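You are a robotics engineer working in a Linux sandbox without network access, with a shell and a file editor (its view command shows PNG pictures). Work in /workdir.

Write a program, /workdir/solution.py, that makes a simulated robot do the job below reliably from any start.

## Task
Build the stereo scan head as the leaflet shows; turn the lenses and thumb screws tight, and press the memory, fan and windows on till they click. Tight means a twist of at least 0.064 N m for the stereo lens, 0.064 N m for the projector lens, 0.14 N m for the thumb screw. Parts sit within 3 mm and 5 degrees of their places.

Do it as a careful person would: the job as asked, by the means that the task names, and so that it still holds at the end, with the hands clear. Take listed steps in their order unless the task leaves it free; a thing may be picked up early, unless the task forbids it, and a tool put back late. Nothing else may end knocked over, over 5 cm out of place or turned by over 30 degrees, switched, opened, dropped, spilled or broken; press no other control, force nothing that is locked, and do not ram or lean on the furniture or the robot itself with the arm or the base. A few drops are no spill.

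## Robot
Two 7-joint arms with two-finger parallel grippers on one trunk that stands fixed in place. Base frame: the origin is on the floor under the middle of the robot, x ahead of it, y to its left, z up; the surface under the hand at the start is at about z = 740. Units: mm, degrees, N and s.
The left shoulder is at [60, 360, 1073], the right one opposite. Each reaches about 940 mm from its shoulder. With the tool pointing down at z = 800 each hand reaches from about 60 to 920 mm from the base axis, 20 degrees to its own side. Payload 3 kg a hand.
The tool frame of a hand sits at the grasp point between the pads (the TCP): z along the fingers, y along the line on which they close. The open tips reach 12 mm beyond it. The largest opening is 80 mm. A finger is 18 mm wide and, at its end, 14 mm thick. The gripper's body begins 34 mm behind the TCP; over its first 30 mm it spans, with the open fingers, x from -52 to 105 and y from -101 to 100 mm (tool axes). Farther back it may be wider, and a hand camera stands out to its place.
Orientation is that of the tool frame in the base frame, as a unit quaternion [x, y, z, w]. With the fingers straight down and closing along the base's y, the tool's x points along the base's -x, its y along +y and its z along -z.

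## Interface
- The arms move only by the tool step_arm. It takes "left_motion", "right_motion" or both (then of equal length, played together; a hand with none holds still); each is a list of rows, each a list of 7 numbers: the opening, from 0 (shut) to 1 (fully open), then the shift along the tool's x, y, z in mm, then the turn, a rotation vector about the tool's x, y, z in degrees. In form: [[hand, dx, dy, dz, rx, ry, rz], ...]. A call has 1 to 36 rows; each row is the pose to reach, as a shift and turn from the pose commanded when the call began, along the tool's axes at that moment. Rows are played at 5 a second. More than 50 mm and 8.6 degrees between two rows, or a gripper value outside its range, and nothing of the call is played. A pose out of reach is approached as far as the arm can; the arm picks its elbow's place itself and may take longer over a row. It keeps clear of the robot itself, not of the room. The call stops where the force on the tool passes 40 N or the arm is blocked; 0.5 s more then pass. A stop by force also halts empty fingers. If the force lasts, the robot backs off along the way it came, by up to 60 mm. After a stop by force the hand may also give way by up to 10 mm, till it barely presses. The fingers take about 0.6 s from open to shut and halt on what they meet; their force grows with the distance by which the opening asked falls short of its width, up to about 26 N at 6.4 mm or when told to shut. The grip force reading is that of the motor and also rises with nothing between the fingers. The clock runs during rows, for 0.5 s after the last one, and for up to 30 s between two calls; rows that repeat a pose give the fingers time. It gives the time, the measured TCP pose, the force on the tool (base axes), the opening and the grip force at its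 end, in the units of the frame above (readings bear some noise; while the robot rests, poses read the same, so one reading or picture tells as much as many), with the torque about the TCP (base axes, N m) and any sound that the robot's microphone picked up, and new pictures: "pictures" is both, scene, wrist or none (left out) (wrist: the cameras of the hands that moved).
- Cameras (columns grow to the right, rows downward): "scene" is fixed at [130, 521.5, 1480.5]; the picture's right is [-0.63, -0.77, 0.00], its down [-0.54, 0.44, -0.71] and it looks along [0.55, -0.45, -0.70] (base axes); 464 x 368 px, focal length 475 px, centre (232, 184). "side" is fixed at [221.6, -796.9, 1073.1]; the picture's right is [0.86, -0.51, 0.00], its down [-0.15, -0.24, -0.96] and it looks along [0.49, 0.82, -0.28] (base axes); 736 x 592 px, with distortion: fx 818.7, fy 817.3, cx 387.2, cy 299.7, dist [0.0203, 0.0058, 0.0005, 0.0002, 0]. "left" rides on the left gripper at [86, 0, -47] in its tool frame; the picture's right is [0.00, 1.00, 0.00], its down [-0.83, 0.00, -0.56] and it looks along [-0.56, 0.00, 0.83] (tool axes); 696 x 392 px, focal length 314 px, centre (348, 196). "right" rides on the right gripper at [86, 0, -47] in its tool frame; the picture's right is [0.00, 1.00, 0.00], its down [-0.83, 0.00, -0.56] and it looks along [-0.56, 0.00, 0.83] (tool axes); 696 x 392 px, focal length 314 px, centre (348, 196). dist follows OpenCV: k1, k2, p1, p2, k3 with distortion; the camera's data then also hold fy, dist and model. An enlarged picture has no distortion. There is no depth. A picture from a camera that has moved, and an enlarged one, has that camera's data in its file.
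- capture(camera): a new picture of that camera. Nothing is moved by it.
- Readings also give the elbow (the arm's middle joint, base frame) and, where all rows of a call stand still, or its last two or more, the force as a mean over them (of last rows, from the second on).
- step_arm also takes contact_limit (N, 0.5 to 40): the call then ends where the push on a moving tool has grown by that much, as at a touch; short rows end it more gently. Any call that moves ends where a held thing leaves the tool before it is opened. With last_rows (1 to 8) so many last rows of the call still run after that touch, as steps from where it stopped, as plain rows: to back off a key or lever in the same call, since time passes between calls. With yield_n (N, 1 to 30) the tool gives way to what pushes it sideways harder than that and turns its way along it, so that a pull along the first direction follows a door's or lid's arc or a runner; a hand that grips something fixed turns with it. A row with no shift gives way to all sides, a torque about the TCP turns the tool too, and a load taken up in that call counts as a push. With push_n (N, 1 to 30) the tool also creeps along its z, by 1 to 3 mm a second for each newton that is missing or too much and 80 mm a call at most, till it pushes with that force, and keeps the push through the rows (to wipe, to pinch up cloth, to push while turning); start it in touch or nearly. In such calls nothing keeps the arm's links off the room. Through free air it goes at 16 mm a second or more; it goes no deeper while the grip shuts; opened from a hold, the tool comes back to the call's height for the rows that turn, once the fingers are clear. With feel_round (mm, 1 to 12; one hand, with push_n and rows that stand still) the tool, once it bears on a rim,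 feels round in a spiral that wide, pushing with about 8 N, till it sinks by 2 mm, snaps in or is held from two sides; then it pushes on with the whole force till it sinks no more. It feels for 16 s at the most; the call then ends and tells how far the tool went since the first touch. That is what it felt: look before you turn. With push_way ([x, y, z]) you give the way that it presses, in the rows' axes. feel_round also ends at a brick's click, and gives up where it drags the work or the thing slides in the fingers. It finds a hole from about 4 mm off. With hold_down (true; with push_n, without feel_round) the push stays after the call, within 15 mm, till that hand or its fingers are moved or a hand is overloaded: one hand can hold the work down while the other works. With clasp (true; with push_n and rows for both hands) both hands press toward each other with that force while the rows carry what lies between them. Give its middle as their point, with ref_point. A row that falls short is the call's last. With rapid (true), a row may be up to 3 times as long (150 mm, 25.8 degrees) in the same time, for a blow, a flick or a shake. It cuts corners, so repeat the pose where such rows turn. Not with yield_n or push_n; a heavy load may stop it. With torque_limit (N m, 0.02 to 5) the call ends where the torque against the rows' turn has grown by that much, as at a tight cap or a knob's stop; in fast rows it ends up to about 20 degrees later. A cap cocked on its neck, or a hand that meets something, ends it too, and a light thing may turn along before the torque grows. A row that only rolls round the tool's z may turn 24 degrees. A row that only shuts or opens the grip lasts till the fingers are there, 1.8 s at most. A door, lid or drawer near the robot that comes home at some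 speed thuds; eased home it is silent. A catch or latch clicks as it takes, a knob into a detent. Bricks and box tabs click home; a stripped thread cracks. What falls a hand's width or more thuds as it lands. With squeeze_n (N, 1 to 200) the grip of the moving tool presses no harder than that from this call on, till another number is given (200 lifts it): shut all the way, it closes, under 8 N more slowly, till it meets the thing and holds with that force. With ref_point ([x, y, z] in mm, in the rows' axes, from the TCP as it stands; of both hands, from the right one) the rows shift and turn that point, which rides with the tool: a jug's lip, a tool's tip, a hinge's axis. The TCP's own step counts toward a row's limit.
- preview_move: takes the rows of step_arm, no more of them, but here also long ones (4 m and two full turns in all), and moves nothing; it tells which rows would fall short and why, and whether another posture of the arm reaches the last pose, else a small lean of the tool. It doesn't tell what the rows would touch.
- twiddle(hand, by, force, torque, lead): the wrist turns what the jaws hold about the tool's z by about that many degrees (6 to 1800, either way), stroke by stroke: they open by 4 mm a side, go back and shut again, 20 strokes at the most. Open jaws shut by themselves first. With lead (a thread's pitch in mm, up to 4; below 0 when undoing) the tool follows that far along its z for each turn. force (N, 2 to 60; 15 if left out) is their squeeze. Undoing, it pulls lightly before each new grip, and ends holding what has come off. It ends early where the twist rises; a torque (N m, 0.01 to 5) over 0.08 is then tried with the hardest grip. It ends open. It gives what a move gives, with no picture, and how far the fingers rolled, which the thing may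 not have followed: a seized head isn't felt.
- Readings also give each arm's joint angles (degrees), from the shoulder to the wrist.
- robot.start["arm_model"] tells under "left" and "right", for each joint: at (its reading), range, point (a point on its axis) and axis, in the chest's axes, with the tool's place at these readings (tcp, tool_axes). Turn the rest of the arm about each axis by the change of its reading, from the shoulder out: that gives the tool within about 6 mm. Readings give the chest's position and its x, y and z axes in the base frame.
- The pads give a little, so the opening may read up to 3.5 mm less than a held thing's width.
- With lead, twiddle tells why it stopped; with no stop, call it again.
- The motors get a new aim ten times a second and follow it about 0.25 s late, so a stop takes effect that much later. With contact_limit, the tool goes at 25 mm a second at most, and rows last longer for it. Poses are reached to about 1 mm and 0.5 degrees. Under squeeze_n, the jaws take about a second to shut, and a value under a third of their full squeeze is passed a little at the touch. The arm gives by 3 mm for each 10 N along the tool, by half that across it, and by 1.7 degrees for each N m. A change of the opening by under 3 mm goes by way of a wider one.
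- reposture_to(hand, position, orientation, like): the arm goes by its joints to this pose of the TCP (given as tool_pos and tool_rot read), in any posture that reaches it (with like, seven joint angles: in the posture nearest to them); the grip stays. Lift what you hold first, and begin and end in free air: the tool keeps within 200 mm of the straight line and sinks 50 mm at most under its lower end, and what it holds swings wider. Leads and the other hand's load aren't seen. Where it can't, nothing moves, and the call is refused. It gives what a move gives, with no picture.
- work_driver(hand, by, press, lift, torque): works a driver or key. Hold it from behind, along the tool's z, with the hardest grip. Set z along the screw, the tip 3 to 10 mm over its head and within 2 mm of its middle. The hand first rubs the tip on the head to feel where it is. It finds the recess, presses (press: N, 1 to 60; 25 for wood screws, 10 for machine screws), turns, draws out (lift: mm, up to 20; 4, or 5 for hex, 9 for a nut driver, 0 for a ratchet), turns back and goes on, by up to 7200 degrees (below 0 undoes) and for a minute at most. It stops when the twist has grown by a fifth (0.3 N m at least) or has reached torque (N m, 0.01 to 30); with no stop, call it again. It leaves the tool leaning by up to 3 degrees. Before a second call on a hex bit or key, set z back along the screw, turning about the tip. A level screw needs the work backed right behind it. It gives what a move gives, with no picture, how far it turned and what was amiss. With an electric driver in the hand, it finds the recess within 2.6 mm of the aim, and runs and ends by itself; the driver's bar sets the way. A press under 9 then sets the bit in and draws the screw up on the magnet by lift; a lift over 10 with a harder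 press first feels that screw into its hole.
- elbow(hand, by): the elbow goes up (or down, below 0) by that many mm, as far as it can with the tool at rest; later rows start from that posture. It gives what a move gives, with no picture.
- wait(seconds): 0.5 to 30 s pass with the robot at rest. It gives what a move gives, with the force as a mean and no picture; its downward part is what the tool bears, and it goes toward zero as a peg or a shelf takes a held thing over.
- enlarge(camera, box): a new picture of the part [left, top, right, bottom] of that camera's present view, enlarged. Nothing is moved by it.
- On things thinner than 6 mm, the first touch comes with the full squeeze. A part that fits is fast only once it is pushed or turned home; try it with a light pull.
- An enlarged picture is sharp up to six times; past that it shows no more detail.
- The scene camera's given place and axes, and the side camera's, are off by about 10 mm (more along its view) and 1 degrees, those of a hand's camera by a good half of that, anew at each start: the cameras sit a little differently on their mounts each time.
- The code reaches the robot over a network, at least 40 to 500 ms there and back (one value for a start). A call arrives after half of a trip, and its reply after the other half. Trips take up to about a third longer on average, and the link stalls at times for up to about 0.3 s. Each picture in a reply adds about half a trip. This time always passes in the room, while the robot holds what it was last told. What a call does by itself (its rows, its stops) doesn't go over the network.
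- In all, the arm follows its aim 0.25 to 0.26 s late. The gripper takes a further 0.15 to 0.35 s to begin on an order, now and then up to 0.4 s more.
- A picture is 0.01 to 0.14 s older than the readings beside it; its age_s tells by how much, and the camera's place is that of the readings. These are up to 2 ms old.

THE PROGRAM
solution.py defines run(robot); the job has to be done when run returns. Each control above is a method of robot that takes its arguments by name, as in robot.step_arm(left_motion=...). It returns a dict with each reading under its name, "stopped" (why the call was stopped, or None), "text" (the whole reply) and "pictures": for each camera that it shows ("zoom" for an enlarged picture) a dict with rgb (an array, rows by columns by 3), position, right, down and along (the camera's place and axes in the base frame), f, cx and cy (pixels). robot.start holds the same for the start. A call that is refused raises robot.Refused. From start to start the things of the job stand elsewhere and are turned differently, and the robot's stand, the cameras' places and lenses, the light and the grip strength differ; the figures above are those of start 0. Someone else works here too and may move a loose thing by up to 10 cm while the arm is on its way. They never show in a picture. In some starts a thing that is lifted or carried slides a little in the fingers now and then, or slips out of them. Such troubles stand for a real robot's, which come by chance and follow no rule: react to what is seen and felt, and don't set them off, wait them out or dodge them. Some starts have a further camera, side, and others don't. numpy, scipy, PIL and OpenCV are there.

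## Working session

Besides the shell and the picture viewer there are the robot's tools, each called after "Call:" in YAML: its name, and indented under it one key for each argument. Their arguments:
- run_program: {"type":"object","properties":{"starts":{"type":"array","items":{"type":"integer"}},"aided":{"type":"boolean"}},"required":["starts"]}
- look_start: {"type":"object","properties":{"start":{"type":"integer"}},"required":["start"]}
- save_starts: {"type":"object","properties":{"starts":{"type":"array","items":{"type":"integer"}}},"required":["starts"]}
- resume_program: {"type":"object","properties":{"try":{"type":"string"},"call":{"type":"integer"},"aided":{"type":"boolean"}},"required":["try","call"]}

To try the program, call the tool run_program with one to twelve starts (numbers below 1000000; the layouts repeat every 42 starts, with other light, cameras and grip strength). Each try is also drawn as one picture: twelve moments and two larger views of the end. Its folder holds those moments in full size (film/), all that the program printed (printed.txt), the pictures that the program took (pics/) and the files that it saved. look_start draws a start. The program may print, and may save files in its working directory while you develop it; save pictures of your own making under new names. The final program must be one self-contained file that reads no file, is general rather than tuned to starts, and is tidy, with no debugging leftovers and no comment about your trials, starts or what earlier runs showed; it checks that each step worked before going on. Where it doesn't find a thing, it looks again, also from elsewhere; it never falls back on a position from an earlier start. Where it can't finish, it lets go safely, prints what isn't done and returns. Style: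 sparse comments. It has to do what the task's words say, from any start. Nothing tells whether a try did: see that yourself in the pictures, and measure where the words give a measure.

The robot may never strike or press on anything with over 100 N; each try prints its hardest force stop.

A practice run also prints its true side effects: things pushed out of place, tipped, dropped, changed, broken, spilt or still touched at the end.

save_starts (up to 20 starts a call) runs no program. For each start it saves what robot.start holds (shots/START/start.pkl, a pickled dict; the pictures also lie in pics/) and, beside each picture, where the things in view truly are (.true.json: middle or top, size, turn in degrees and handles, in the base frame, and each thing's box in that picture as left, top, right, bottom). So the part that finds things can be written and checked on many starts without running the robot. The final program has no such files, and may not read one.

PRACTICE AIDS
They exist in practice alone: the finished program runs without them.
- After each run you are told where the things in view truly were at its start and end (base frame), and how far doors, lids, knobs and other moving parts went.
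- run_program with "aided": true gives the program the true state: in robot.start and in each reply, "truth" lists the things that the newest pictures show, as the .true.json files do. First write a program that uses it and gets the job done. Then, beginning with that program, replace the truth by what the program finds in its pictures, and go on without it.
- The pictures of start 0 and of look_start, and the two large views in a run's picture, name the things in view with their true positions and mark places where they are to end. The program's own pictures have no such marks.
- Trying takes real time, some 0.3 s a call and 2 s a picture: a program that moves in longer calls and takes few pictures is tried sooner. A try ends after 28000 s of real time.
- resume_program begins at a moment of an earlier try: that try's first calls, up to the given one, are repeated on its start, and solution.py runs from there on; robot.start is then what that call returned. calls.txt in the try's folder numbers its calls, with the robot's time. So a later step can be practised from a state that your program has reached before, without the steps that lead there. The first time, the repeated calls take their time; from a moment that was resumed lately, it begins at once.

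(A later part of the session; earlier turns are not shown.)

```bash
cd /workdir; cat src/a_head.py src/b_vision.py
```

```text
"""Builds the stereo scan head.

Every thing is found by fitting a 3D edge model to the hand cameras' pictures; the same fit calibrates the
cameras and measures how a part sits in the fingers. Poses are 4x4 matrices, in mm.
"""
import collections
import copy
import math

import cv2
import numpy as np
from scipy.spatial.transform import Rotation

TABLE = 740.0


# ---------------------------------------------------------------- poses

def unit(v):
    return v / np.maximum(np.linalg.norm(v, axis=-1, keepdims=True), 1e-9)


def turn(rotvec):
    T = np.eye(4)
    T[:3, :3] = Rotation.from_rotvec(rotvec, degrees=True).as_matrix()
    return T


def pose(x=0.0, y=0.0, z=0.0, yaw=0.0):
    T = turn([0, 0, yaw])
    T[:3, 3] = x, y, z
    return T


def raised(T, height):
    return pose(z=height) @ T


def distance(A, B):
    return math.hypot(*(A[:2, 3] - B[:2, 3]))


def inv(T):
    return np.linalg.inv(T)


def apply(T, points):
    return np.asarray(points, float) @ T[:3, :3].T + T[:3, 3]


def rotvec_of(T):
    return Rotation.from_matrix(T[:3, :3]).as_rotvec(degrees=True)


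def yaw_of(T):
    return math.degrees(math.atan2(T[1, 0], T[0, 0]))


def tilt_of(T):
    return math.degrees(math.acos(np.clip(T[2, 2], -1, 1)))


def wrap(angle, period=360.0):
    return (angle + period / 2) % period - period / 2


def upright(T, z):
    return pose(*T[:2, 3], z, yaw_of(T))


def patch(xs, ys, zs):
    return np.stack(np.meshgrid(xs, ys, zs), -1).reshape(-1, 3).astype(float)


def nudge(T, step):
    """T shifted and turned (radians) along its own axes."""
    D = turn(np.degrees(step[3:6]))
    D[:3, 3] = step[:3]
    return T @ D


# ---------------------------------------------------------------- edge models

def box(w, d, z0, z1, x=0.0, y=0.0):
    return 'box', x, y, w / 2, d / 2, z0, z1


def rod(r, z0, z1, x=0.0, y=0.0):
    return 'rod', x, y, r, r, z0, z1


def rect(w, d, z, x=0.0, y=0.0):
    return box(w, d, z, z, x, y)


def ring(r, z, x=0.0, y=0.0):
    return rod(r, z, z, x, y)


def line(a, b, gap):
    a, b = np.array(a, float), np.array(b, float)
    length = np.linalg.norm(b - a)
    trim = min(1.2, length / 4)
    n = int(np.clip((length - 2 * trim) / gap, 3, 40)) + 1 if length > 2.5 else 0
    along = unit(b - a)
    return a + np.outer(trim + (np.arange(n) + 0.5) / max(n, 1) * (length - 2 * trim), along), np.tile(along, (n, 1))


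def outline(shape, z, gap):
    kind, x, y, a, b = shape[:5]
    if kind == 'rod':
        n = max(12, int(2 * math.pi * a / gap))
        t = (np.arange(n) + 0.5) * 2 * math.pi / n
        return [(np.c_[x + a * np.cos(t), y + a * np.sin(t), np.full(n, z)], np.c_[-np.sin(t), np.cos(t), 0 * t])]
    c = [(x - a, y - b, z), (x + a, y - b, z), (x + a, y + b, z), (x - a, y + b, z)]
    return [line(c[i], c[(i + 1) % 4], gap) for i in range(4)]


def hidden(shape, points, eye, shrink=0.25):
    """Which points the solid hides from the eye."""
    kind, x, y, a, b, z0, z1 = shape
    o = points - [x, y, (z0 + z1) / 2]
    d = eye - points
    d = np.where(np.abs(d) < 1e-6, 1e-6, d)
    half = np.array([a, b, (z1 - z0) / 2]) - shrink
    t0, t1 = (-half - o) / d, (half - o) / d
    near, far = np.minimum(t0, t1).max(1), np.maximum(t0, t1).min(1)
    if kind == 'rod':
        qa, qb = (d[:, :2] ** 2).sum(1), (o[:, :2] * d[:, :2]).sum(1)
        root = np.sqrt(np.maximum(qb ** 2 - qa * ((o[:, :2] ** 2).sum(1) - half[0] ** 2), 0))
        near, far = np.maximum(near, (-qb - root) / qa), np.minimum(far, (-qb + root) / qa)
    return (far > near + 1e-9) & (far > 0) & (near < 1)


def unhidden(points, eye, blockers):
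    seen = np.ones(np.shape(points)[:-1], bool)
    for T, solids in blockers:
        local, local_eye = apply(inv(T), points), apply(inv(T), eye)
        for s in solids:
            seen &= ~hidden(s, local, local_eye, 0)
    return seen


class Model:
    """Solids and flat marks. Those in `mute` only hide what lies behind them."""

    def __init__(self, shapes, mute=(), gap=2.0):
        self.shapes, self.gap = list(shapes), gap
        self.solids = [s for s in list(shapes) + list(mute) if s[6] > s[5]]
        self.fixed = []
        for s in self.shapes:
            kind, x, y, a, b, z0, z1 = s
            parts = outline(s, z1, gap)
            if z1 > z0:
                parts += outline(s, z0, gap)
                if kind == 'box':
                    parts += [line((x + i * a, y + j * b, z0), (x + i * a, y + j * b, z1), gap)
                              for i in (-1, 1) for j in (-1, 1)]
            self.fixed.append(parts)

    def edges(self, eye):
        points, ways, owner = [], [], []
        for i, (s, parts) in enumerate(zip(self.shapes, self.fixed)):
            kind, x, y, r, _, z0, z1 = s
            if kind == 'rod' and z1 > z0:
                towards = math.atan2(eye[1] - y, eye[0] - x)
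                spread = math.acos(min(1, r / max(math.hypot(eye[0] - x, eye[1] - y), 1e-6)))
                feet = [(x + r * math.cos(t), y + r * math.sin(t)) for t in (towards - spread, towards + spread)]
                parts = parts + [line((*f, z0), (*f, z1), self.gap) for f in feet]
            for p, w in parts:
                points.append(p), ways.append(w), owner.append(np.full(len(p), i))
        points, ways, owner = np.concatenate(points), np.concatenate(ways), np.concatenate(owner)
        seen = np.linalg.norm(np.cross(ways, unit(eye - points)), axis=1) > 0.25
        for s in self.solids:
            seen &= ~hidden(s, points, eye)
        return points[seen], ways[seen], owner[seen]


# ---------------------------------------------------------------- pictures

TONES = np.float32([[9, 20, 11], [9, -20, 11], [9, 0, -22]])  # brightness and two colour differences


def sample(image, uv):
    flat = np.asarray(uv, np.float32).reshape(-1, 2)
    padded = np.resize(flat, (len(flat) // 1000 + 1, 1000, 2))
    out = cv2.remap(image, padded, None, cv2.INTER_LINEAR, borderMode=cv2.BORDER_REPLICATE)
    return out.reshape((-1,) + image.shape[2:])[:len(flat)].reshape(uv.shape[:-1] + image.shape[2:])


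class View:
    """A picture. `mount` is the camera's shared correction: shift, turn and focal scale."""

    def __init__(self, picture, mount, blockers=()):
        self.rgb = picture['rgb'].astype(np.float32)
        self.tone = cv2.GaussianBlur(np.sqrt(self.rgb + 8) @ TONES, (0, 0), 0.7)
        self.given = np.eye(4)
        axes = np.array([picture['right'], picture['down'], picture['along']]).T
        self.given[:3, :3] = Rotation.from_matrix(axes).as_matrix()
        self.given[:3, 3] = picture['position']
        self.focal, self.centre = picture['f'], np.array([picture['cx'], picture['cy']]) - 0.5
        self.size = np.array(self.rgb.shape[1::-1])
        self.mount, self.blockers, self.masks = mount, list(blockers), {}

    def colours_only(self):
        view = copy.copy(self)
        view.tone = self.tone * np.float32([0, 1, 1])
        return view

    @property
    def camera(self):
        return nudge(self.given, self.mount)

    @property
    def f(self):
        return self.focal * (1 + self.mount[6])

    def project(self, points):
        q = apply(inv(self.camera), points)
        return self.centre + self.f * q[..., :2] / np.maximum(q[..., 2:], 1.0)

    def on_plane(self, uv, z):
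        C = self.camera
        ray = np.concatenate([(np.asarray(uv) - self.centre) / self.f, np.ones(np.shape(uv)[:-1] + (1,))], -1) @ C[:3, :3].T
        return C[:3, 3] + ray * (z - C[2, 3]) / np.minimum(ray[..., 2:], -1e-3)

    def shows(self, points, margin=3):
        uv = self.project(points)
        return ((uv > margin) & (uv < self.size - 1 - margin)).all(-1) & unhidden(points, self.camera[:3, 3], self.blockers)


# ---------------------------------------------------------------- fitting

class Edges:
    """A model's visible edge points in a view, with their pixels and the pixels' normals."""

    def __init__(self, model, T, view):
        C = view.camera
        points, ways, owner = model.edges(apply(inv(T), C[:3, 3]))
        self.all = len(points)
        points, ways = apply(T, points), ways @ T[:3, :3].T
        seen = view.shows(points)
        self.view, self.points, self.owner = view, points[seen], owner[seen]
        self.uv = view.project(self.points)
        self.way = unit(view.project(self.points + 0.1 * ways[seen]) - self.uv)
        self.normal = self.way[:, ::-1] * [1, -1]
        self.scale = view.f / np.maximum(apply(inv(C), self.points)[:, 2], 1.0)

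    def match(self, reach):
        """Looks along each normal for the picture's edge, up to `reach` mm away."""
        span = np.maximum(reach * self.scale, 1.5)
        n = int(min(2 * span.max(), 40)) + 2 if len(span) else 3
        steps = np.linspace(-1, 1, 2 * n + 1)
        at = self.uv[:, None] + (span[:, None] * steps)[..., None] * self.normal[:, None]
        slope = 0
        for side in (-1.2, 0, 1.2):
            p = at + side * self.way[:, None]
            half = 0.75 * self.normal[:, None]
            slope = slope + sample(self.view.tone, p + half) - sample(self.view.tone, p - half)
        slope = np.linalg.norm(slope, axis=-1) / 3
        inner = slope[:, 1:-1]
        peak = (inner >= slope[:, :-2]) & (inner > slope[:, 2:])
        worth = peak * inner / (inner + 15) * np.exp(-1.2 * steps[1:-1] ** 2)
        k, rows = worth.argmax(1) + 1, np.arange(len(span))
        a, b, c = slope[rows, k - 1], slope[rows, k], slope[rows, k + 1]
        sub = np.clip((a - c) / (2 * np.minimum(a - 2 * b + c, -1e-6)), -0.5, 0.5)
        self.found = self.uv + ((steps[k] + sub / n) * span)[:, None] * self.normal
        self.weight = peak[rows, k - 1] * b ** 2 / (b ** 2 + 8 ** 2)
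        return self

    def linearise(self, T):
        """Misses in mm and their derivatives by the thing's pose and by the camera's mount."""
        C, f = self.view.camera, self.view.f
        q = apply(inv(C), self.points)
        flat = q[:, :2] / q[:, 2:]
        miss = ((self.found - self.view.centre - f * flat) * self.normal).sum(1) / self.scale
        radial = (flat * self.normal).sum(1)
        g = np.c_[self.normal, -radial]
        by_mount = np.c_[-g, -np.cross(q, g), radial * q[:, 2]]
        g = g @ C[:3, :3].T @ T[:3, :3]
        return miss, np.c_[g, np.cross(apply(inv(T), self.points), g)], by_mount

    def trust(self, miss, reach):
        width = np.maximum(0.35 * reach, 0.5 / self.scale)
        return self.weight / (1 + (miss / width) ** 2) ** 2 / (0.3 ** 2 + (0.6 / self.scale) ** 2)


FLAT = np.array([20, 20, 1e-3, 1e-5, 1e-5, 0.5])


def fit(model, T, views, free=FLAT, plane=None, reaches=(2.5, 1.5, 1.0, 0.7)):
    """Refines the pose; `free` is how far it may go along and about the axes of `plane`, else the level ones."""
    plane = pose(*T[:3, 3], yaw_of(T)) if plane is None else plane
    rest, gone = inv(plane) @ T, np.zeros(6)
    for reach in reaches:
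        matches = [Edges(model, plane @ rest, v).match(reach) for v in views]
        terms = [m.linearise(plane) for m in matches]
        step = np.zeros(6)
        for _ in range(4):
            H = np.diag(1 / np.square(free))
            b = -H @ gone
            for m, (miss, J, _) in zip(matches, terms):
                w = m.trust(miss - J @ step, reach)
                H = H + (J.T * w) @ J
                b = b + (J.T * w) @ miss
            step = np.linalg.solve(H, b)
        plane, gone = nudge(plane, step), gone + step
    return plane @ rest


def support(model, T, views):
    """The share of the model's visible edges that the pictures bear out, and the share that is in view."""
    good = seen = every = 0
    for v in views:
        m = Edges(model, T, v).match(0.9)
        miss = m.linearise(T)[0]
        good += (m.weight * np.exp(-(miss / np.maximum(0.6, 1.0 / m.scale)) ** 2)).sum()
        seen, every = seen + len(miss), every + m.all
    return good / max(seen, 1), seen / max(every, 1)


def search(model, T, views, radius, step=1.0, yaws=(0,), plane=None):
    """The best of all shifts up to `radius` and of the given turns, on the level or in the xy plane of `plane`."""
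    plane = pose(*T[:3, 3], yaw_of(T)) if plane is None else plane
    axis = np.arange(-radius, radius + step / 2, step)
    grid = patch(axis, axis, [0]) @ plane[:3, :3].T
    best = -1, T
    for yaw in yaws:
        turned, total, count = plane @ pose(yaw=yaw) @ inv(plane) @ T, np.zeros(len(grid)), 1e-6
        for v in views:
            e = Edges(model, turned, v)
            if not len(e.uv):
                continue
            pick = np.unique(np.linspace(0, len(e.uv) - 1, 130).astype(int))
            uv = v.project(e.points[pick] + grid[:, None])
            half = max(0.9, 0.6 * step * np.median(e.scale)) * e.normal[pick]
            slope = np.linalg.norm(sample(v.tone, uv + half) - sample(v.tone, uv - half), axis=-1)
            total += (slope / (slope + 25)).sum(1)
            count += len(pick)
        k = total.argmax()
        if total[k] / count > best[0]:
            best = total[k] / count, pose(*grid[k]) @ turned
    return best[1]


def adjust(model, T, views, reaches, alone=None):
    """Refines the views' camera mount together with the pose of a thing on the table.

    `alone` gives the poses at which each view by itself shows the thing, while the mount is still far off."""
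    mount, prior = views[0].mount, 1 / np.square([8, 8, 10, 0.02, 0.02, 0.02, 0.01, 30, 30, 0.05])
    for reach in reaches:
        terms = []
        for view, A in zip(views, alone or [T] * len(views)):
            m = Edges(model, A, view).match(reach)
            m.points = apply(T @ inv(A), m.points)
            miss, by_pose, by_mount = m.linearise(T)
            terms.append((m, miss, np.c_[by_mount, by_pose[:, [0, 1, 5]]]))
        step = np.zeros(10)
        for k in range(6):
            H, b = np.diag(prior), -prior * np.r_[mount, 0, 0, 0]
            for m, miss, J in terms:
                w = m.trust(miss - J @ step, 40 / 2 ** k if alone else reach)
                H, b = H + (J.T * w) @ J, b + (J.T * w) @ miss
            step = np.linalg.solve(H, b)
        mount += step[:7]
        T, alone = nudge(T, [*step[7:9], 0, 0, 0, step[9]]), None
    return T
```

```bash
cd /workdir; cat src/c_things.py
```

```text
# ---------------------------------------------------------------- the kit

class Kind:
    """A sort of part. `period` is the turn after which it looks the same (0: round). `cue` is its colour, the height
    at which that shows and the least share of the outline that it fills. `grip` is the place along x, the lowest and
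    highest level for the pads, and the widths across y and, if it may be held that way too, across x."""

    def __init__(self, name, shapes, period, cue, grip=None, mute=(), gap=1.5):
        self.name, self.period, self.cue, self.grip = name, period, cue, grip
        self.model = Model(shapes, mute, gap)
        self.solids = self.model.solids
        self.round = all(s[0] == 'rod' for s in self.solids)
        self.height = max(s[6] for s in self.solids)
        self.radius = max(math.hypot(abs(s[1]) + s[3], abs(s[2]) + s[4]) if s[0] == 'box' else abs(s[1]) + s[3] for s in self.solids)
        self.skin = np.concatenate([p for s in self.solids for z in s[5:] for p, _ in outline(s, z, 4)])


def pocket(w, d, x):
    return [box(w + 6.7, d + 6.7, 16, 23, x), rect(w + 2.8, d + 2.8, 23, x)]


def window(name, outer, inner, colour):
    return Kind(name, [rod(outer, 5, 13), ring(inner, 13)], 0, (colour, 11, 0.3), (0, 6, 13, 2 * outer, 2 * outer), [rod(outer - 5, 0, 5)])


TRIM = [rect(300, 5.5, 16, 0, -35.75)] + [rod(3.75, 16, 24.8, x, y) for x, y in ((-96, -16), (-96, 16), (-28, 9), (-28, -16))]
CHASSIS = Kind('chassis', TRIM + [box(379.4, 77.4, 0, 16), rod(11.4, 16, 26, 89), ring(9.4, 26, 89)]
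               + pocket(30, 30, -125) + pocket(30, 30, 125) + pocket(38, 42, 18) + pocket(22, 22, 58)
               + [s for k in (-1, 1) for s in (rod(7, 28, 83.7, 170 * k), box(15, 50.8, 16, 22, 173.4 * k))],
               360, ('blue', 16, 0), None, [box(11, 45, 22, 28, 173.4 * k) for k in (-1, 1)], 2.0)
COVER = Kind('cover', [box(369, 58, 0, 73)] + [ring(r, 73, x) for r, x in ((2.6, -170), (14, -125), (16, 18), (9, 58), (14, 125), (2.6, 170))],
             360, ('blue', 55, 0.6), (0, 45, 73, 58, None), gap=2.0)
BOARD = Kind('processor board', [box(78, 42, 0, 1.6), box(33.6, 33.6, 1.6, 11, -13), box(8.1, 37.1, 1.6, 9.3, 22),
                                 ring(2.15, 1.6, -34, -16), ring(2.15, 1.6, 34, 9)], 360, ('green', 2, 0.2), (-13, 3, 11, 33.6, None))
SINK = Kind('heat sink', [box(28, 27.8, 1, 20)], 180, ('orange', 15, 0.35), (0, 9.5, 20, 28, 28), gap=1.0)
FAN = Kind('fan', [box(32.7, 32.7, 0, 12), ring(5, 12.6)], 90, ('black', 10, 0.5), (0, 2, 12, 32.7, 32.7))
MEMORY = Kind('memory module', [box(3, 32, 0, 24)], 180, ('blue', 16, 0.15), (0, 10, 24, None, 3), gap=1.0)
SCREW = Kind('thumb screw', [rod(10.6, 15.2, 24.4), rod(2, 0.8, 12)], 0, ('white', 24, 0), (0, 13.5, 24.4, 21.2, 21.2), [rod(5.3, 12, 15.2)], 1.0)
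RACK = Kind('rack', [box(100, 48, 0, 18.2, -38), box(10.8, 39.7, 18.2, 25)], 360, ('blue', 34, 0), gap=2.0)
FULL_RACK = Kind('rack', RACK.solids + [box(3, 32, 25, 42), rod(10.6, 21.4, 30.6, -36), rod(10.6, 21.4, 30.6, -76)], 360, ('blue', 34, 0.02))
PROJECTOR = Kind('pattern projector', [box(37.3, 41.3, 0.9, 24), rod(11, 24, 30)], 180, ('yellow', 18, 0.4), (0, 9, 23.8, 42, 38))
CAMERA = Kind('camera module', [box(29.3, 29.3, 0.9, 26.4), rod(15, 26.6, 31.8), ring(12.9, 31.8)], 90, ('red', 16, 0.08), (0, 9, 26, 30, 30))
SLIDE = Kind('stripe slide', [rod(7, 1, 14.8), ring(5.5, 15)], 180, ('purple', 9, 0.15), (0, 7.5, 15, 14, 14), gap=1.0)
LENS = Kind('stereo lens', [rod(14.9, 3.6, 34), ring(12.2, 34)], 0, ('black', 20, 0.4), (0, 21, 34, 29.5, 29.5), [rod(12.5, 0, 3.6)])
BEAM_LENS = Kind('projector lens', [rod(15.5, 0, 34), ring(11.8, 34)], 0, ('dark', 34, 0.05), (0, 21, 34, 31, 31))
CARTRIDGE = Kind('drying cartridge', [rod(8, 0, 29.8)], 0, ('orange', 18, 0.5), (0, 14, 30, 16, 16), gap=1.0)
TEXTURE = Kind('texture camera', [box(21.5, 21.5, 0.8, 40), rod(7, 40, 57)], 90, ('green', 24, 0.25), (0, 20, 40, 22, 22))
RED = window('red window', 18.5, 11.5, 'red')
GREEN = window('green window', 13.5, 6.6, 'green')
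WHITE = window('white window', 20.5, 13.6, 'white')

LEAFLET = Model([rect(420, 300, 0, 0, 150)] + [rect(w, 262.5, 0, 0, 138.8) for w in (201.7, 403.4)]
                + [rect(403.4, 87.5, 0, 0, 138.8), rect(0, 262.5, 0, 0, 138.8)], gap=6.0)

HUES = {'red': (-20, 11), 'orange': (11, 36), 'yellow': (36, 62), 'green': (85, 165), 'blue': (198, 238), 'purple': (250, 300)}


# ---------------------------------------------------------------- finding things

def colour_mask(view, colour):
    if colour not in view.masks:
        pixels = view.rgb[::4, ::4].reshape(-1, 3)
        pale = pixels[np.ptp(pixels, axis=1) < 0.25 * pixels.max(1)]
        grey = np.median(pale if len(pale) > 50 else pixels, axis=0)
        hue, saturation, value = cv2.split(cv2.cvtColor(cv2.blur(view.rgb, (2, 2)) / grey.astype(np.float32), cv2.COLOR_RGB2HSV))
        if colour in ('dark', 'black'):
            mask = (value < (0.62 if colour == 'dark' else 0.38)) & ((saturation < 0.45) | (value < 0.25))
        elif colour == 'white':
            level = cv2.medianBlur(np.clip(value * 128, 0, 255).astype(np.uint8), 81) / 128
            mask = (value > 1.12 * level) & (saturation < 0.2)
        else:
            low, high = HUES[colour]
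            mask = ((hue - low) % 360 < high - low) & (saturation > 0.38) & (value > 0.15)
        view.masks[colour] = mask.astype(np.uint8)
    return view.masks[colour]


def colour_share(kind, T, views, colour):
    """How much of the thing's outline has the colour, in the view that shows most."""
    shares = [0.0]
    for v in views:
        points = apply(T, kind.skin)
        if v.shows(points).mean() > 0.6:
            inside = np.zeros(v.size[::-1], np.uint8)
            cv2.fillConvexPoly(inside, cv2.convexHull(np.round(v.project(points)).astype(np.int32)), 1)
            shares.append(colour_mask(v, colour)[inside > 0].mean())
    return max(shares)


def right_colour(kind, T, views):
    if kind is BEAM_LENS and colour_share(kind, T, views, 'black') > 0.45:
        return False
    return kind.radius > 100 or colour_share(kind, T, views, kind.cue[0]) >= kind.cue[2]


def plan_view(view, colour, z):
    """The colour's mask as seen from above at height z, 1 mm a pixel, and the place of its first pixel."""
    corner = np.array([440.0, -620.0])
    grid = np.stack(np.meshgrid(corner[0] + np.arange(540), corner[1] + np.arange(1240), [z], indexing='ij'), -1)[:, :, 0]
    uv = view.project(grid)
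    near = np.linalg.norm(grid - view.camera[:3, 3], axis=-1) < 2.6 * (view.camera[2, 3] - z)
    inside = near & ((uv >= 0) & (uv < view.size - 1)).all(-1)
    return sample(colour_mask(view, colour), uv) * inside.astype(np.uint8), corner


def disc(size):
    return cv2.getStructuringElement(cv2.MORPH_ELLIPSE, (size, size))


def bars(mask, corner, z, length):
    """Poses of the long blobs in a plan view."""
    count, labels, stats, _ = cv2.connectedComponentsWithStats(mask)
    for i in range(1, count):
        if stats[i, 2:4].max() > 0.35 * length:
            points = np.argwhere(labels == i) + corner
            middle = points.mean(0)
            way = np.linalg.eigh(np.cov(points.T))[1][:, 1]
            along = (points - middle) @ way
            yaw = math.degrees(math.atan2(way[1], way[0]))
            for end in (along.min() + length / 2, along.max() - length / 2):
                yield pose(*(middle + end * way), z, -90 + wrap(yaw + 90, 180))


def guesses(kind, view, floor):
    """Rough poses at which the view's colours suggest the thing."""
    colour, height, _ = kind.cue
    mask, corner = plan_view(view, colour, floor + height)
    if kind is CHASSIS:
        thin = mask & ~cv2.dilate(cv2.morphologyEx(mask, cv2.MORPH_OPEN, disc(15)), disc(7))
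        return [T @ pose(0, 35.75) for T in bars(cv2.dilate(thin, disc(5)), corner, floor, 304)]
    if kind is COVER:
        return list(bars(cv2.morphologyEx(cv2.dilate(mask, disc(5)), cv2.MORPH_OPEN, disc(21)), corner, floor, 385))
    _, _, stats, middles = cv2.connectedComponentsWithStats(cv2.morphologyEx(mask, cv2.MORPH_CLOSE, disc(5)))
    largest = 5 * kind.radius + 2 * kind.height
    return [pose(*(m[::-1] + corner), floor, -90) for s, m in zip(stats[1:], middles[1:]) if s[4] > 25 and s[2:4].max() < largest]


def settle(kind, T, views, radius, span):
    """Searches round a rough pose, over turns up to `span`, and fits."""
    views = [v for v in views if v.shows(apply(T, kind.skin)).mean() > (0.25 if kind.radius < 70 else 0.05)]
    if not views:
        return T, 0.0
    stride = math.degrees(2.5 / kind.radius)
    span = 0 if kind.round else min(span, kind.period / 2)
    T = search(kind.model, T, views, radius, 2.0 if radius > 5 else 1.0, np.arange(-(span // stride), span // stride + 1) * stride)
    T = fit(kind.model, T, views)
    return T, support(kind.model, T, views)[0]


def find(kind, views, floor, allowed=lambda T: True, span=50):
    """Likely poses of the thing with their scores, the best first."""
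    tried, found = [], []
    for view in views:
        for T in guesses(kind, view, floor):
            if not allowed(T) or any(np.linalg.norm(T[:2, 3] - p) < 8 for p in tried):
                continue
            tried.append(T[:2, 3])
            big = kind.radius > 100
            T, score = settle(kind, T, views, 20 if big else 14, 3 if big else span)
            if score > 0.3 and allowed(T) and right_colour(kind, T, views):
                found.append((score, T))
    best = []
    for score, T in sorted(found, key=lambda f: -f[0]):
        if all(np.linalg.norm(T[:2, 3] - B[:2, 3]) > kind.radius for _, B in best):
            best.append((score, T))
    return best


def calibrate(views, T):
    """Fits the views' camera mount on the bare chassis, first by its coloured trim, and gives the chassis' pose."""
    trim, coloured = Model(TRIM, CHASSIS.solids[4:], 1.0), [v.colours_only() for v in views]
    for radius in (20, 6):
        alone = [search(trim, T, [v], radius, 1.5, np.arange(-2, 2.1, 0.5)) for v in coloured]
        T = adjust(trim, T, coloured, (3, 3, 2, 1.5, 1), alone)
    return adjust(CHASSIS.model, T, views, (1.5, 1.2, 1.2, 1, 1, 0.8, 0.7, 0.6, 0.6))


def find_leaflet(views):
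    T = search(LEAFLET, pose(920, 40, TABLE + 7, -90) @ turn([60, 0, 0]), views, 120, 5.0, range(-15, 16, 3))
    return fit(LEAFLET, T, views, reaches=(6, 4, 2.5, 2))


def along_stripes(T, view):
    """The slide's pose turned so that its y runs along its stripes."""
    axis = np.linspace(-5, 5, 81)
    grid = np.stack(np.meshgrid(axis, axis, [SLIDE.height]), -1)[:, :, 0]
    dy, dx = np.gradient(sample(view.tone, view.project(apply(T, grid)))[..., 0])
    across = np.angle(((dx + 1j * dy) ** 2)[np.hypot(grid[..., 0], grid[..., 1]) < 4.5].sum(), deg=True) / 2
    return T @ pose(yaw=across)
```

```bash
cd /workdir; cat src/d_arm.py src/e_plan.py
```

```text
# ---------------------------------------------------------------- arms

DOWN = turn([0, 180, 0])
CAMERA_AT = np.array([86.0, 0.0, -48.0])


def hand_pose(position, yaw, pitch=0.0):
    """Fingers down. At yaw 0 the camera is on the robot's side; pitch swings the tips away from the camera."""
    return pose(*position, yaw) @ turn([0, -pitch, 0]) @ DOWN


def lean_and_yaw(T):
    """Splits a hand's orientation into a lean (rotation vector) after a turn about the vertical."""
    up = -T[:3, 2]
    lean = unit(np.array([-up[1], up[0], 0])) * math.degrees(math.acos(np.clip(up[2], -1, 1)))
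    return lean, yaw_of(turn(-lean) @ T @ DOWN)


def finger_solids(width):
    half = width / 2
    return [s for k in (-1, 1) for s in (box(20, 15, -10, 11, 0, k * (half + 7)), box(22, 22, -40, -10, 0, k * (half + 17)))]


class Trouble(Exception):
    pass


class Lost(Trouble):
    """A thing is not where it was thought to be."""


class Regrip(Trouble):
    """The held thing has to be set down and taken anew."""


class Arm:
    """Tracks the commanded pose (`aim`), about which the measured one (`at`) scatters, and the thing it holds."""

    def __init__(self, robot, side):
        self.robot, self.side = robot, side
        self.sign = 1 if side == 'left' else -1
        self.shoulder = np.array([60.0, 360.0 * self.sign, 1073.0])
        self.mount = np.zeros(7)
        self.held = self.hold = self.seen = self.held_width = None
        self.clicked = False
        self.read(robot.start)
        self.opening = self.width
        self.resync()

    def read(self, reply):
        self.reply = reply
        self.at = np.eye(4)
        self.at[:3, :3] = Rotation.from_quat(reply[self.side + '_tool_rot']).as_matrix()
        self.at[:3, 3] = reply[self.side + '_tool_pos']
        self.width = reply[self.side + '_width']
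        self.force = np.array(reply[self.side + '_wrist_force'], float)
        self.clicked |= 'snap' in reply.get('text', '')
        if self.held:
            self.held.T = self.at @ self.hold

    def resync(self):
        give = self.force @ self.at[:3, :3] * [0.15, 0.15, 0.3] * (np.linalg.norm(self.force) > 2)
        self.aim, self.doubt = self.at @ pose(*-give), np.array([4.0, 0.1])

    def wrist_turn(self, T):
        """How far the last joint is from the middle of its range at T, in degrees."""
        offset = T[:3, 3] - self.shoulder
        bearing = math.degrees(math.atan2(offset[1], offset[0]))
        return wrap(self.sign * (lean_and_yaw(T)[1] - bearing) + 48)

    def spare_reach(self, T):
        offset = T[:3, 3] - 207 * T[:3, 2] - self.shoulder
        along = offset @ T[:3, 2]
        return 717 - math.hypot(math.sqrt(offset @ offset - along ** 2) - 88, along)

    def reaches(self, T, spare=6):
        return self.spare_reach(T) > spare and abs(self.wrist_turn(T)) < 160 and T[1, 3] * self.sign > -230

    def between(self, A, B, speed):
        (lean_a, yaw_a), (lean_b, yaw_b) = lean_and_yaw(A), lean_and_yaw(B)
        spin = self.sign * (self.wrist_turn(B) - self.wrist_turn(A))
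        spin += wrap(yaw_b - yaw_a - spin)
        angle = abs(spin) + np.linalg.norm(lean_b - lean_a)
        n = max(1, math.ceil(np.linalg.norm(B[:3, 3] - A[:3, 3]) / speed), math.ceil(angle / 8))
        path = []
        for t in np.arange(1, n + 1) / n:
            T = turn(lean_a + t * (lean_b - lean_a)) @ pose(yaw=yaw_a + t * spin) @ DOWN
            T[:3, 3] = A[:3, 3] + t * (B[:3, 3] - A[:3, 3])
            path.append(T)
        return path

    def play(self, path, opening=None, **options):
        """One call through the poses of `path`. Tells whether it ran to its end."""
        self.opening = self.opening if opening is None else float(np.clip(opening, 0, 80))
        steps = [inv(self.aim) @ T for T in path]
        rows = [[min(1.0, self.opening / 80)] + [float(x) for x in (*D[:3, 3], *rotvec_of(D))] for D in steps]
        self.read(self.robot.step_arm(**{self.side + '_motion': rows}, **options))
        whole = not self.reply['stopped'] and 'out of reach' not in self.reply['text']
        if self.held and (self.width < 0.3 * self.held_width or 'left the tool' in str(self.reply['stopped'])):
            self.resync()
            name, self.held = self.held.kind.name, None
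            raise Lost(f'the {name} has left the fingers')
        error = inv(path[-1]) @ self.at
        if not whole or {'push_n', 'yield_n'} & set(options) or np.linalg.norm(error[:3, 3]) > 9:
            self.resync()
            return whole
        strides = np.linalg.norm(np.diff([self.aim[:3, 3]] + [T[:3, 3] for T in path], axis=0), axis=1)
        self.aim = path[-1].copy()
        if strides.sum() > 0.4 and np.linalg.norm(self.force) < 4.5:
            scatter = np.array([0.45 ** 2 + (0.04 * strides[-5:].max()) ** 2, 0.12 ** 2])
            self.doubt += [strides.sum() ** 2 * math.radians(1) ** 2 * self.doubt[1] + 0.005, 0.0005]
            gain = self.doubt / (self.doubt + scatter)
            self.aim = nudge(self.aim, np.r_[gain[0] * error[:3, 3], gain[1] * np.radians(rotvec_of(error))])
            self.doubt *= 1 - gain
        return True

    def move(self, *legs, speed=40.0, opening=None, **options):
        """Goes through poses; a leg may also be (pose, mm per row)."""
        path, last = [], self.aim
        for leg in legs:
            goal, stride = leg if isinstance(leg, tuple) else (leg, speed)
            if not np.allclose(goal, last, atol=1e-6):
                path += self.between(last, goal, stride)
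            last = goal
        path += [last] * 2
        while path:
            n = 1
            while n < min(36, len(path)) and np.linalg.norm(rotvec_of(inv(self.aim) @ path[n])) < 160:
                n += 1
            if not self.play(path[:n], opening, **options):
                return False
            path = path[n:]
        return True

    def wound(self):
        joints = self.reply[self.side + '_joint angles']
        return abs(joints[0]) > 75 or abs(joints[2]) > 55

    def unwind(self):
        """Back to the elbow-up posture; the hand has to be in free air."""
        offset = self.at[:3, 3] - self.shoulder
        like = [-self.sign * math.degrees(math.atan2(offset[1], offset[0])), 0, 0, 120, 0, 60, float(self.wrist_turn(self.at)) - 48]
        self.read(self.robot.reposture_to(hand=self.side, position=[float(x) for x in self.at[:3, 3]], like=like,
                                          orientation=[float(x) for x in Rotation.from_matrix(self.at[:3, :3]).as_quat()]))
        self.resync()

    def home_in(self, goal, within=0.35):
        """Small corrections till the measured place is right, the height aside."""
        for attempt in range(12):
            miss = goal[:3, 3] - self.at[:3, 3]
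            if math.hypot(*miss[:2]) < within * (1 + attempt / 10) and abs(miss[2]) < 0.9:
                return
            self.play([raised(goal, 0.5)] + [goal] * 3)

    def grip(self, opening, **options):
        self.play([self.aim] * 3, opening, **options)

    def take(self, thing, hold):
        self.held, self.hold, self.held_width = thing, hold, self.width
        thing.T = self.at @ hold

    def slid(self, drop):
        down = inv(self.at) @ raised(self.at, -drop)
        self.seen = down @ self.seen
        self.take(self.held, down @ self.hold)

    def let_go(self, margin=3.5):
        self.held = None
        self.grip(self.width + 1 + 2 * margin)

    def twiddle(self, **options):
        self.held = None
        self.read(self.robot.twiddle(hand=self.side, **options))
        self.resync()
        self.opening = self.width

    def press(self, force, rows=8, **options):
        """Pushes straight down."""
        way = [float(x) for x in -self.aim[2, :3]]
        return self.play([self.aim] * rows, push_n=force, push_way=way, **options)

    def look(self, target=None, radius=0.0):
        """A picture; enlarged round `target` where that is in view."""
        picture = None
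        if target is not None:
            camera = nudge(self.at @ pose(*CAMERA_AT) @ turn([0, -34.25, 0]) @ pose(yaw=90), self.mount)
            x, y, depth = apply(inv(camera), target)
            half = max(radius * 314 / max(depth, 1), 33)
            if half < 170:
                u = np.clip(348 + 314 * x / depth, half * 1.775, 696 - half * 1.775)
                v = np.clip(196 + 314 * y / depth, half, 392 - half)
                frame = [u - half * 1.775, v - half, u + half * 1.775, v + half]
                picture = self.robot.enlarge(camera=self.side, box=[round(float(k)) for k in frame])['pictures']['zoom']
        picture = picture or self.robot.capture(camera=self.side)['pictures'][self.side]
        return View(dict(picture, position=apply(self.at, CAMERA_AT)), self.mount, [(self.at, finger_solids(self.width))])


# ---------------------------------------------------------------- planning

BODY = np.concatenate([patch(np.linspace(-32, 32, 8), np.linspace(-101, 101, 25), [-34]),
                       patch([-32, 32], np.linspace(-101, 101, 25), [-60]),
                       patch([-52, -42], np.linspace(-32, 32, 8), [-55]), patch([42, 52, 62], [-6, 6], [-52]),
                       patch(np.linspace(70, 102, 5), np.linspace(-20, 20, 5), [-35]), patch([108], [-20, 0, 20], [-58])])
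PITCHES = sorted(range(-35, 36, 5), key=abs)
MARGINS = ((7, 0), (3.5, 1.5), (2, 4))  # room beside each pad before it closes, and what that costs


def hand_skin(width):
    """Points on the underside of the gripper's body, the camera and the fingers, in the tool frame."""
    half, parts = width / 2, [BODY]
    for k in (-1, 1):
        parts += [patch([-9, 0, 9], k * (half + np.array([0, 7, 14])), [12, 3]),
                  patch([-10, 0, 10], k * (half + np.array([2, 10, 18])), [-8]),
                  patch([-10.5, 0, 10.5], k * (half + np.array([4, 15, 26])), [-20])]
    return np.concatenate(parts)


class Thing:
    def __init__(self, kind, T):
        self.kind, self.T = kind, T

    @property
    def middle(self):
        return apply(self.T, [0, 0, self.kind.height / 2])

    def covers(self, point):
        x, y, _ = apply(inv(self.T), point)
        return any(abs(x - s[1]) < s[3] + 3 and abs(y - s[2]) < s[4] + 3 for s in self.kind.solids)


class Obstacles:
    """Things as upright columns on the table, and the slanting leaflet behind them."""

    def __init__(self, things, leaflet=None):
        self.leaflet = leaflet
        rows = []
        for thing in things:
            for kind, x, y, a, b, _, top in thing.kind.solids:
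                size = (a, b, 0) if kind == 'box' else (0, 0, a)
                rows.append((*apply(thing.T, [x, y, top]), *unit(thing.T[:2, 0]), *size))
        self.columns = np.float32(rows)

    def clearance(self, points):
        """The least distance of each set of points (the last but one axis) from any obstacle."""
        p = np.float32(points)
        least = p[..., 2] - TABLE
        if self.leaflet is not None:
            q = apply(inv(self.leaflet), p)
            least = np.minimum(least, np.maximum(q[..., 2], np.abs(q[..., 0]) - 215) - 4)
        low, high = p.reshape(-1, 3).min(0) - 25, p.reshape(-1, 3).max(0) + 25
        for x, y, top, c, s, a, b, r in self.columns:
            size = math.hypot(a, b) + r
            if top < low[2] or not (low[0] - size < x < high[0] + size and low[1] - size < y < high[1] + size):
                continue
            dx, dy, dz = p[..., 0] - x, p[..., 1] - y, p[..., 2] - top
            du, dv = np.abs(dx * c + dy * s) - a, np.abs(dy * c - dx * s) - b
            aside = np.hypot(np.maximum(du, 0), np.maximum(dv, 0)) + np.minimum(np.maximum(du, dv), 0) - r
            least = np.minimum(least, np.hypot(np.maximum(aside, 0), np.maximum(dz, 0)) + np.minimum(np.maximum(aside, dz), 0))
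        return least.min(-1)


def grasp_pose(kind, yaw, tips, pitch):
    """The hand in the part's frame, with the pads' lowest corner at the level `tips`."""
    x, _, top = kind.grip[:3]
    middle = (tips + min(top, tips + 18)) / 2
    G = hand_pose((x, 0, middle), yaw, pitch)
    level = tips + 12 * math.cos(math.radians(pitch)) + 9 * abs(math.sin(math.radians(pitch)))
    return G @ pose(z=(level - middle) / G[2, 2])


def clears(kind, G):
    """Whether the gripper's body and the camera stay off the part itself."""
    return Obstacles([Thing(kind, pose(z=TABLE))]).clearance(apply(raised(G, TABLE), BODY)) > 3


def grip_width(kind, yaw):
    return kind.grip[3] if yaw % 180 < 45 else kind.grip[4]


def stance_cost(arm, hands, width, obstacles):
    """What it costs to have the hand at each of these poses with that opening."""
    cost = np.array([abs(arm.wrist_turn(H)) / 150 + 3 / arm.spare_reach(H) if arm.reaches(H) else np.inf for H in hands])
    able = np.isfinite(cost)
    if able.any():
        room = obstacles.clearance(np.array([apply(H, hand_skin(width)) for H in np.array(hands)[able]]))
        cost[able] += np.where(room > 0.4, 8 * np.exp(-room / 2.5), np.inf)
    return cost


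Plan = collections.namedtuple('Plan', 'cost arm grasp goal width margin', defaults=(None,) * 5)
NO_PLAN = Plan(np.inf)


def cheapest(plans):
    return min(plans, key=lambda p: p.cost, default=NO_PLAN)


def plan(arm, kind, start, goal, obstacles, pitches=PITCHES):
    """The cheapest grasp that serves both at `start` and at `goal`. For a part with no front the goal's yaw is chosen."""
    low, top = kind.grip[1:3]
    yaws = [y for y in range(0, 360, 15 if kind.round else 90) if grip_width(kind, y)]
    best = NO_PLAN
    for pitch in pitches:
        for tips in np.arange(low, max(top - 6.5, low) + 0.1, 2.0):
            fixed = abs(pitch) / 6 + max(0, 14 - (top - tips)) ** 2 / 25
            for width in {grip_width(kind, yaw) for yaw in yaws}:
                if fixed >= best.cost:
                    continue
                ways = [grasp_pose(kind, yaw, tips, pitch) for yaw in yaws if grip_width(kind, yaw) == width]
                ways = [G for G in ways if clears(kind, G)]
                put = stance_cost(arm, [goal @ G for G in ways], width + 6, obstacles)
                for margin, penalty in MARGINS:
                    if not ways or fixed + penalty + put.min() >= best.cost:
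                        continue
                    take = stance_cost(arm, [start @ G for G in ways], min(width + 2 * margin, 80), obstacles)
                    total = take[:, None] + put + fixed + penalty
                    if kind.period:
                        total[~np.eye(len(ways), dtype=bool)] = np.inf
                    i, j = np.unravel_index(total.argmin(), total.shape)
                    if total[i, j] < best.cost:
                        best = Plan(total[i, j], arm, ways[i], goal @ ways[j] @ inv(ways[i]), width, margin)
    return best


def plan_stretch(arm, start, obstacles):
    """A grasp for a cover beyond upright reach: off its middle, or with the hand rolled across its top."""
    best = NO_PLAN
    for u in (0, 30, 60):
        for roll in range(0, 21, 2):
            fixed = u / 40 + roll / 3
            if fixed < best.cost:
                rolled = pose(-arm.sign * u, 0, 63) @ turn([roll, 0, 0]) @ pose(z=-63)
                grasps = [rolled @ grasp_pose(COVER, yaw, tips, pitch) for yaw in (0, 180) for pitch in PITCHES for tips in (52, 56)]
                grasps = [G for G in grasps if clears(COVER, G)]
                cost = stance_cost(arm, [start @ G for G in grasps], 76, obstacles) + fixed
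                if cost.min() < best.cost:
                    best = Plan(cost.min(), arm, grasps[cost.argmin()], None, 58 + roll / 5, 8)
    return best
```

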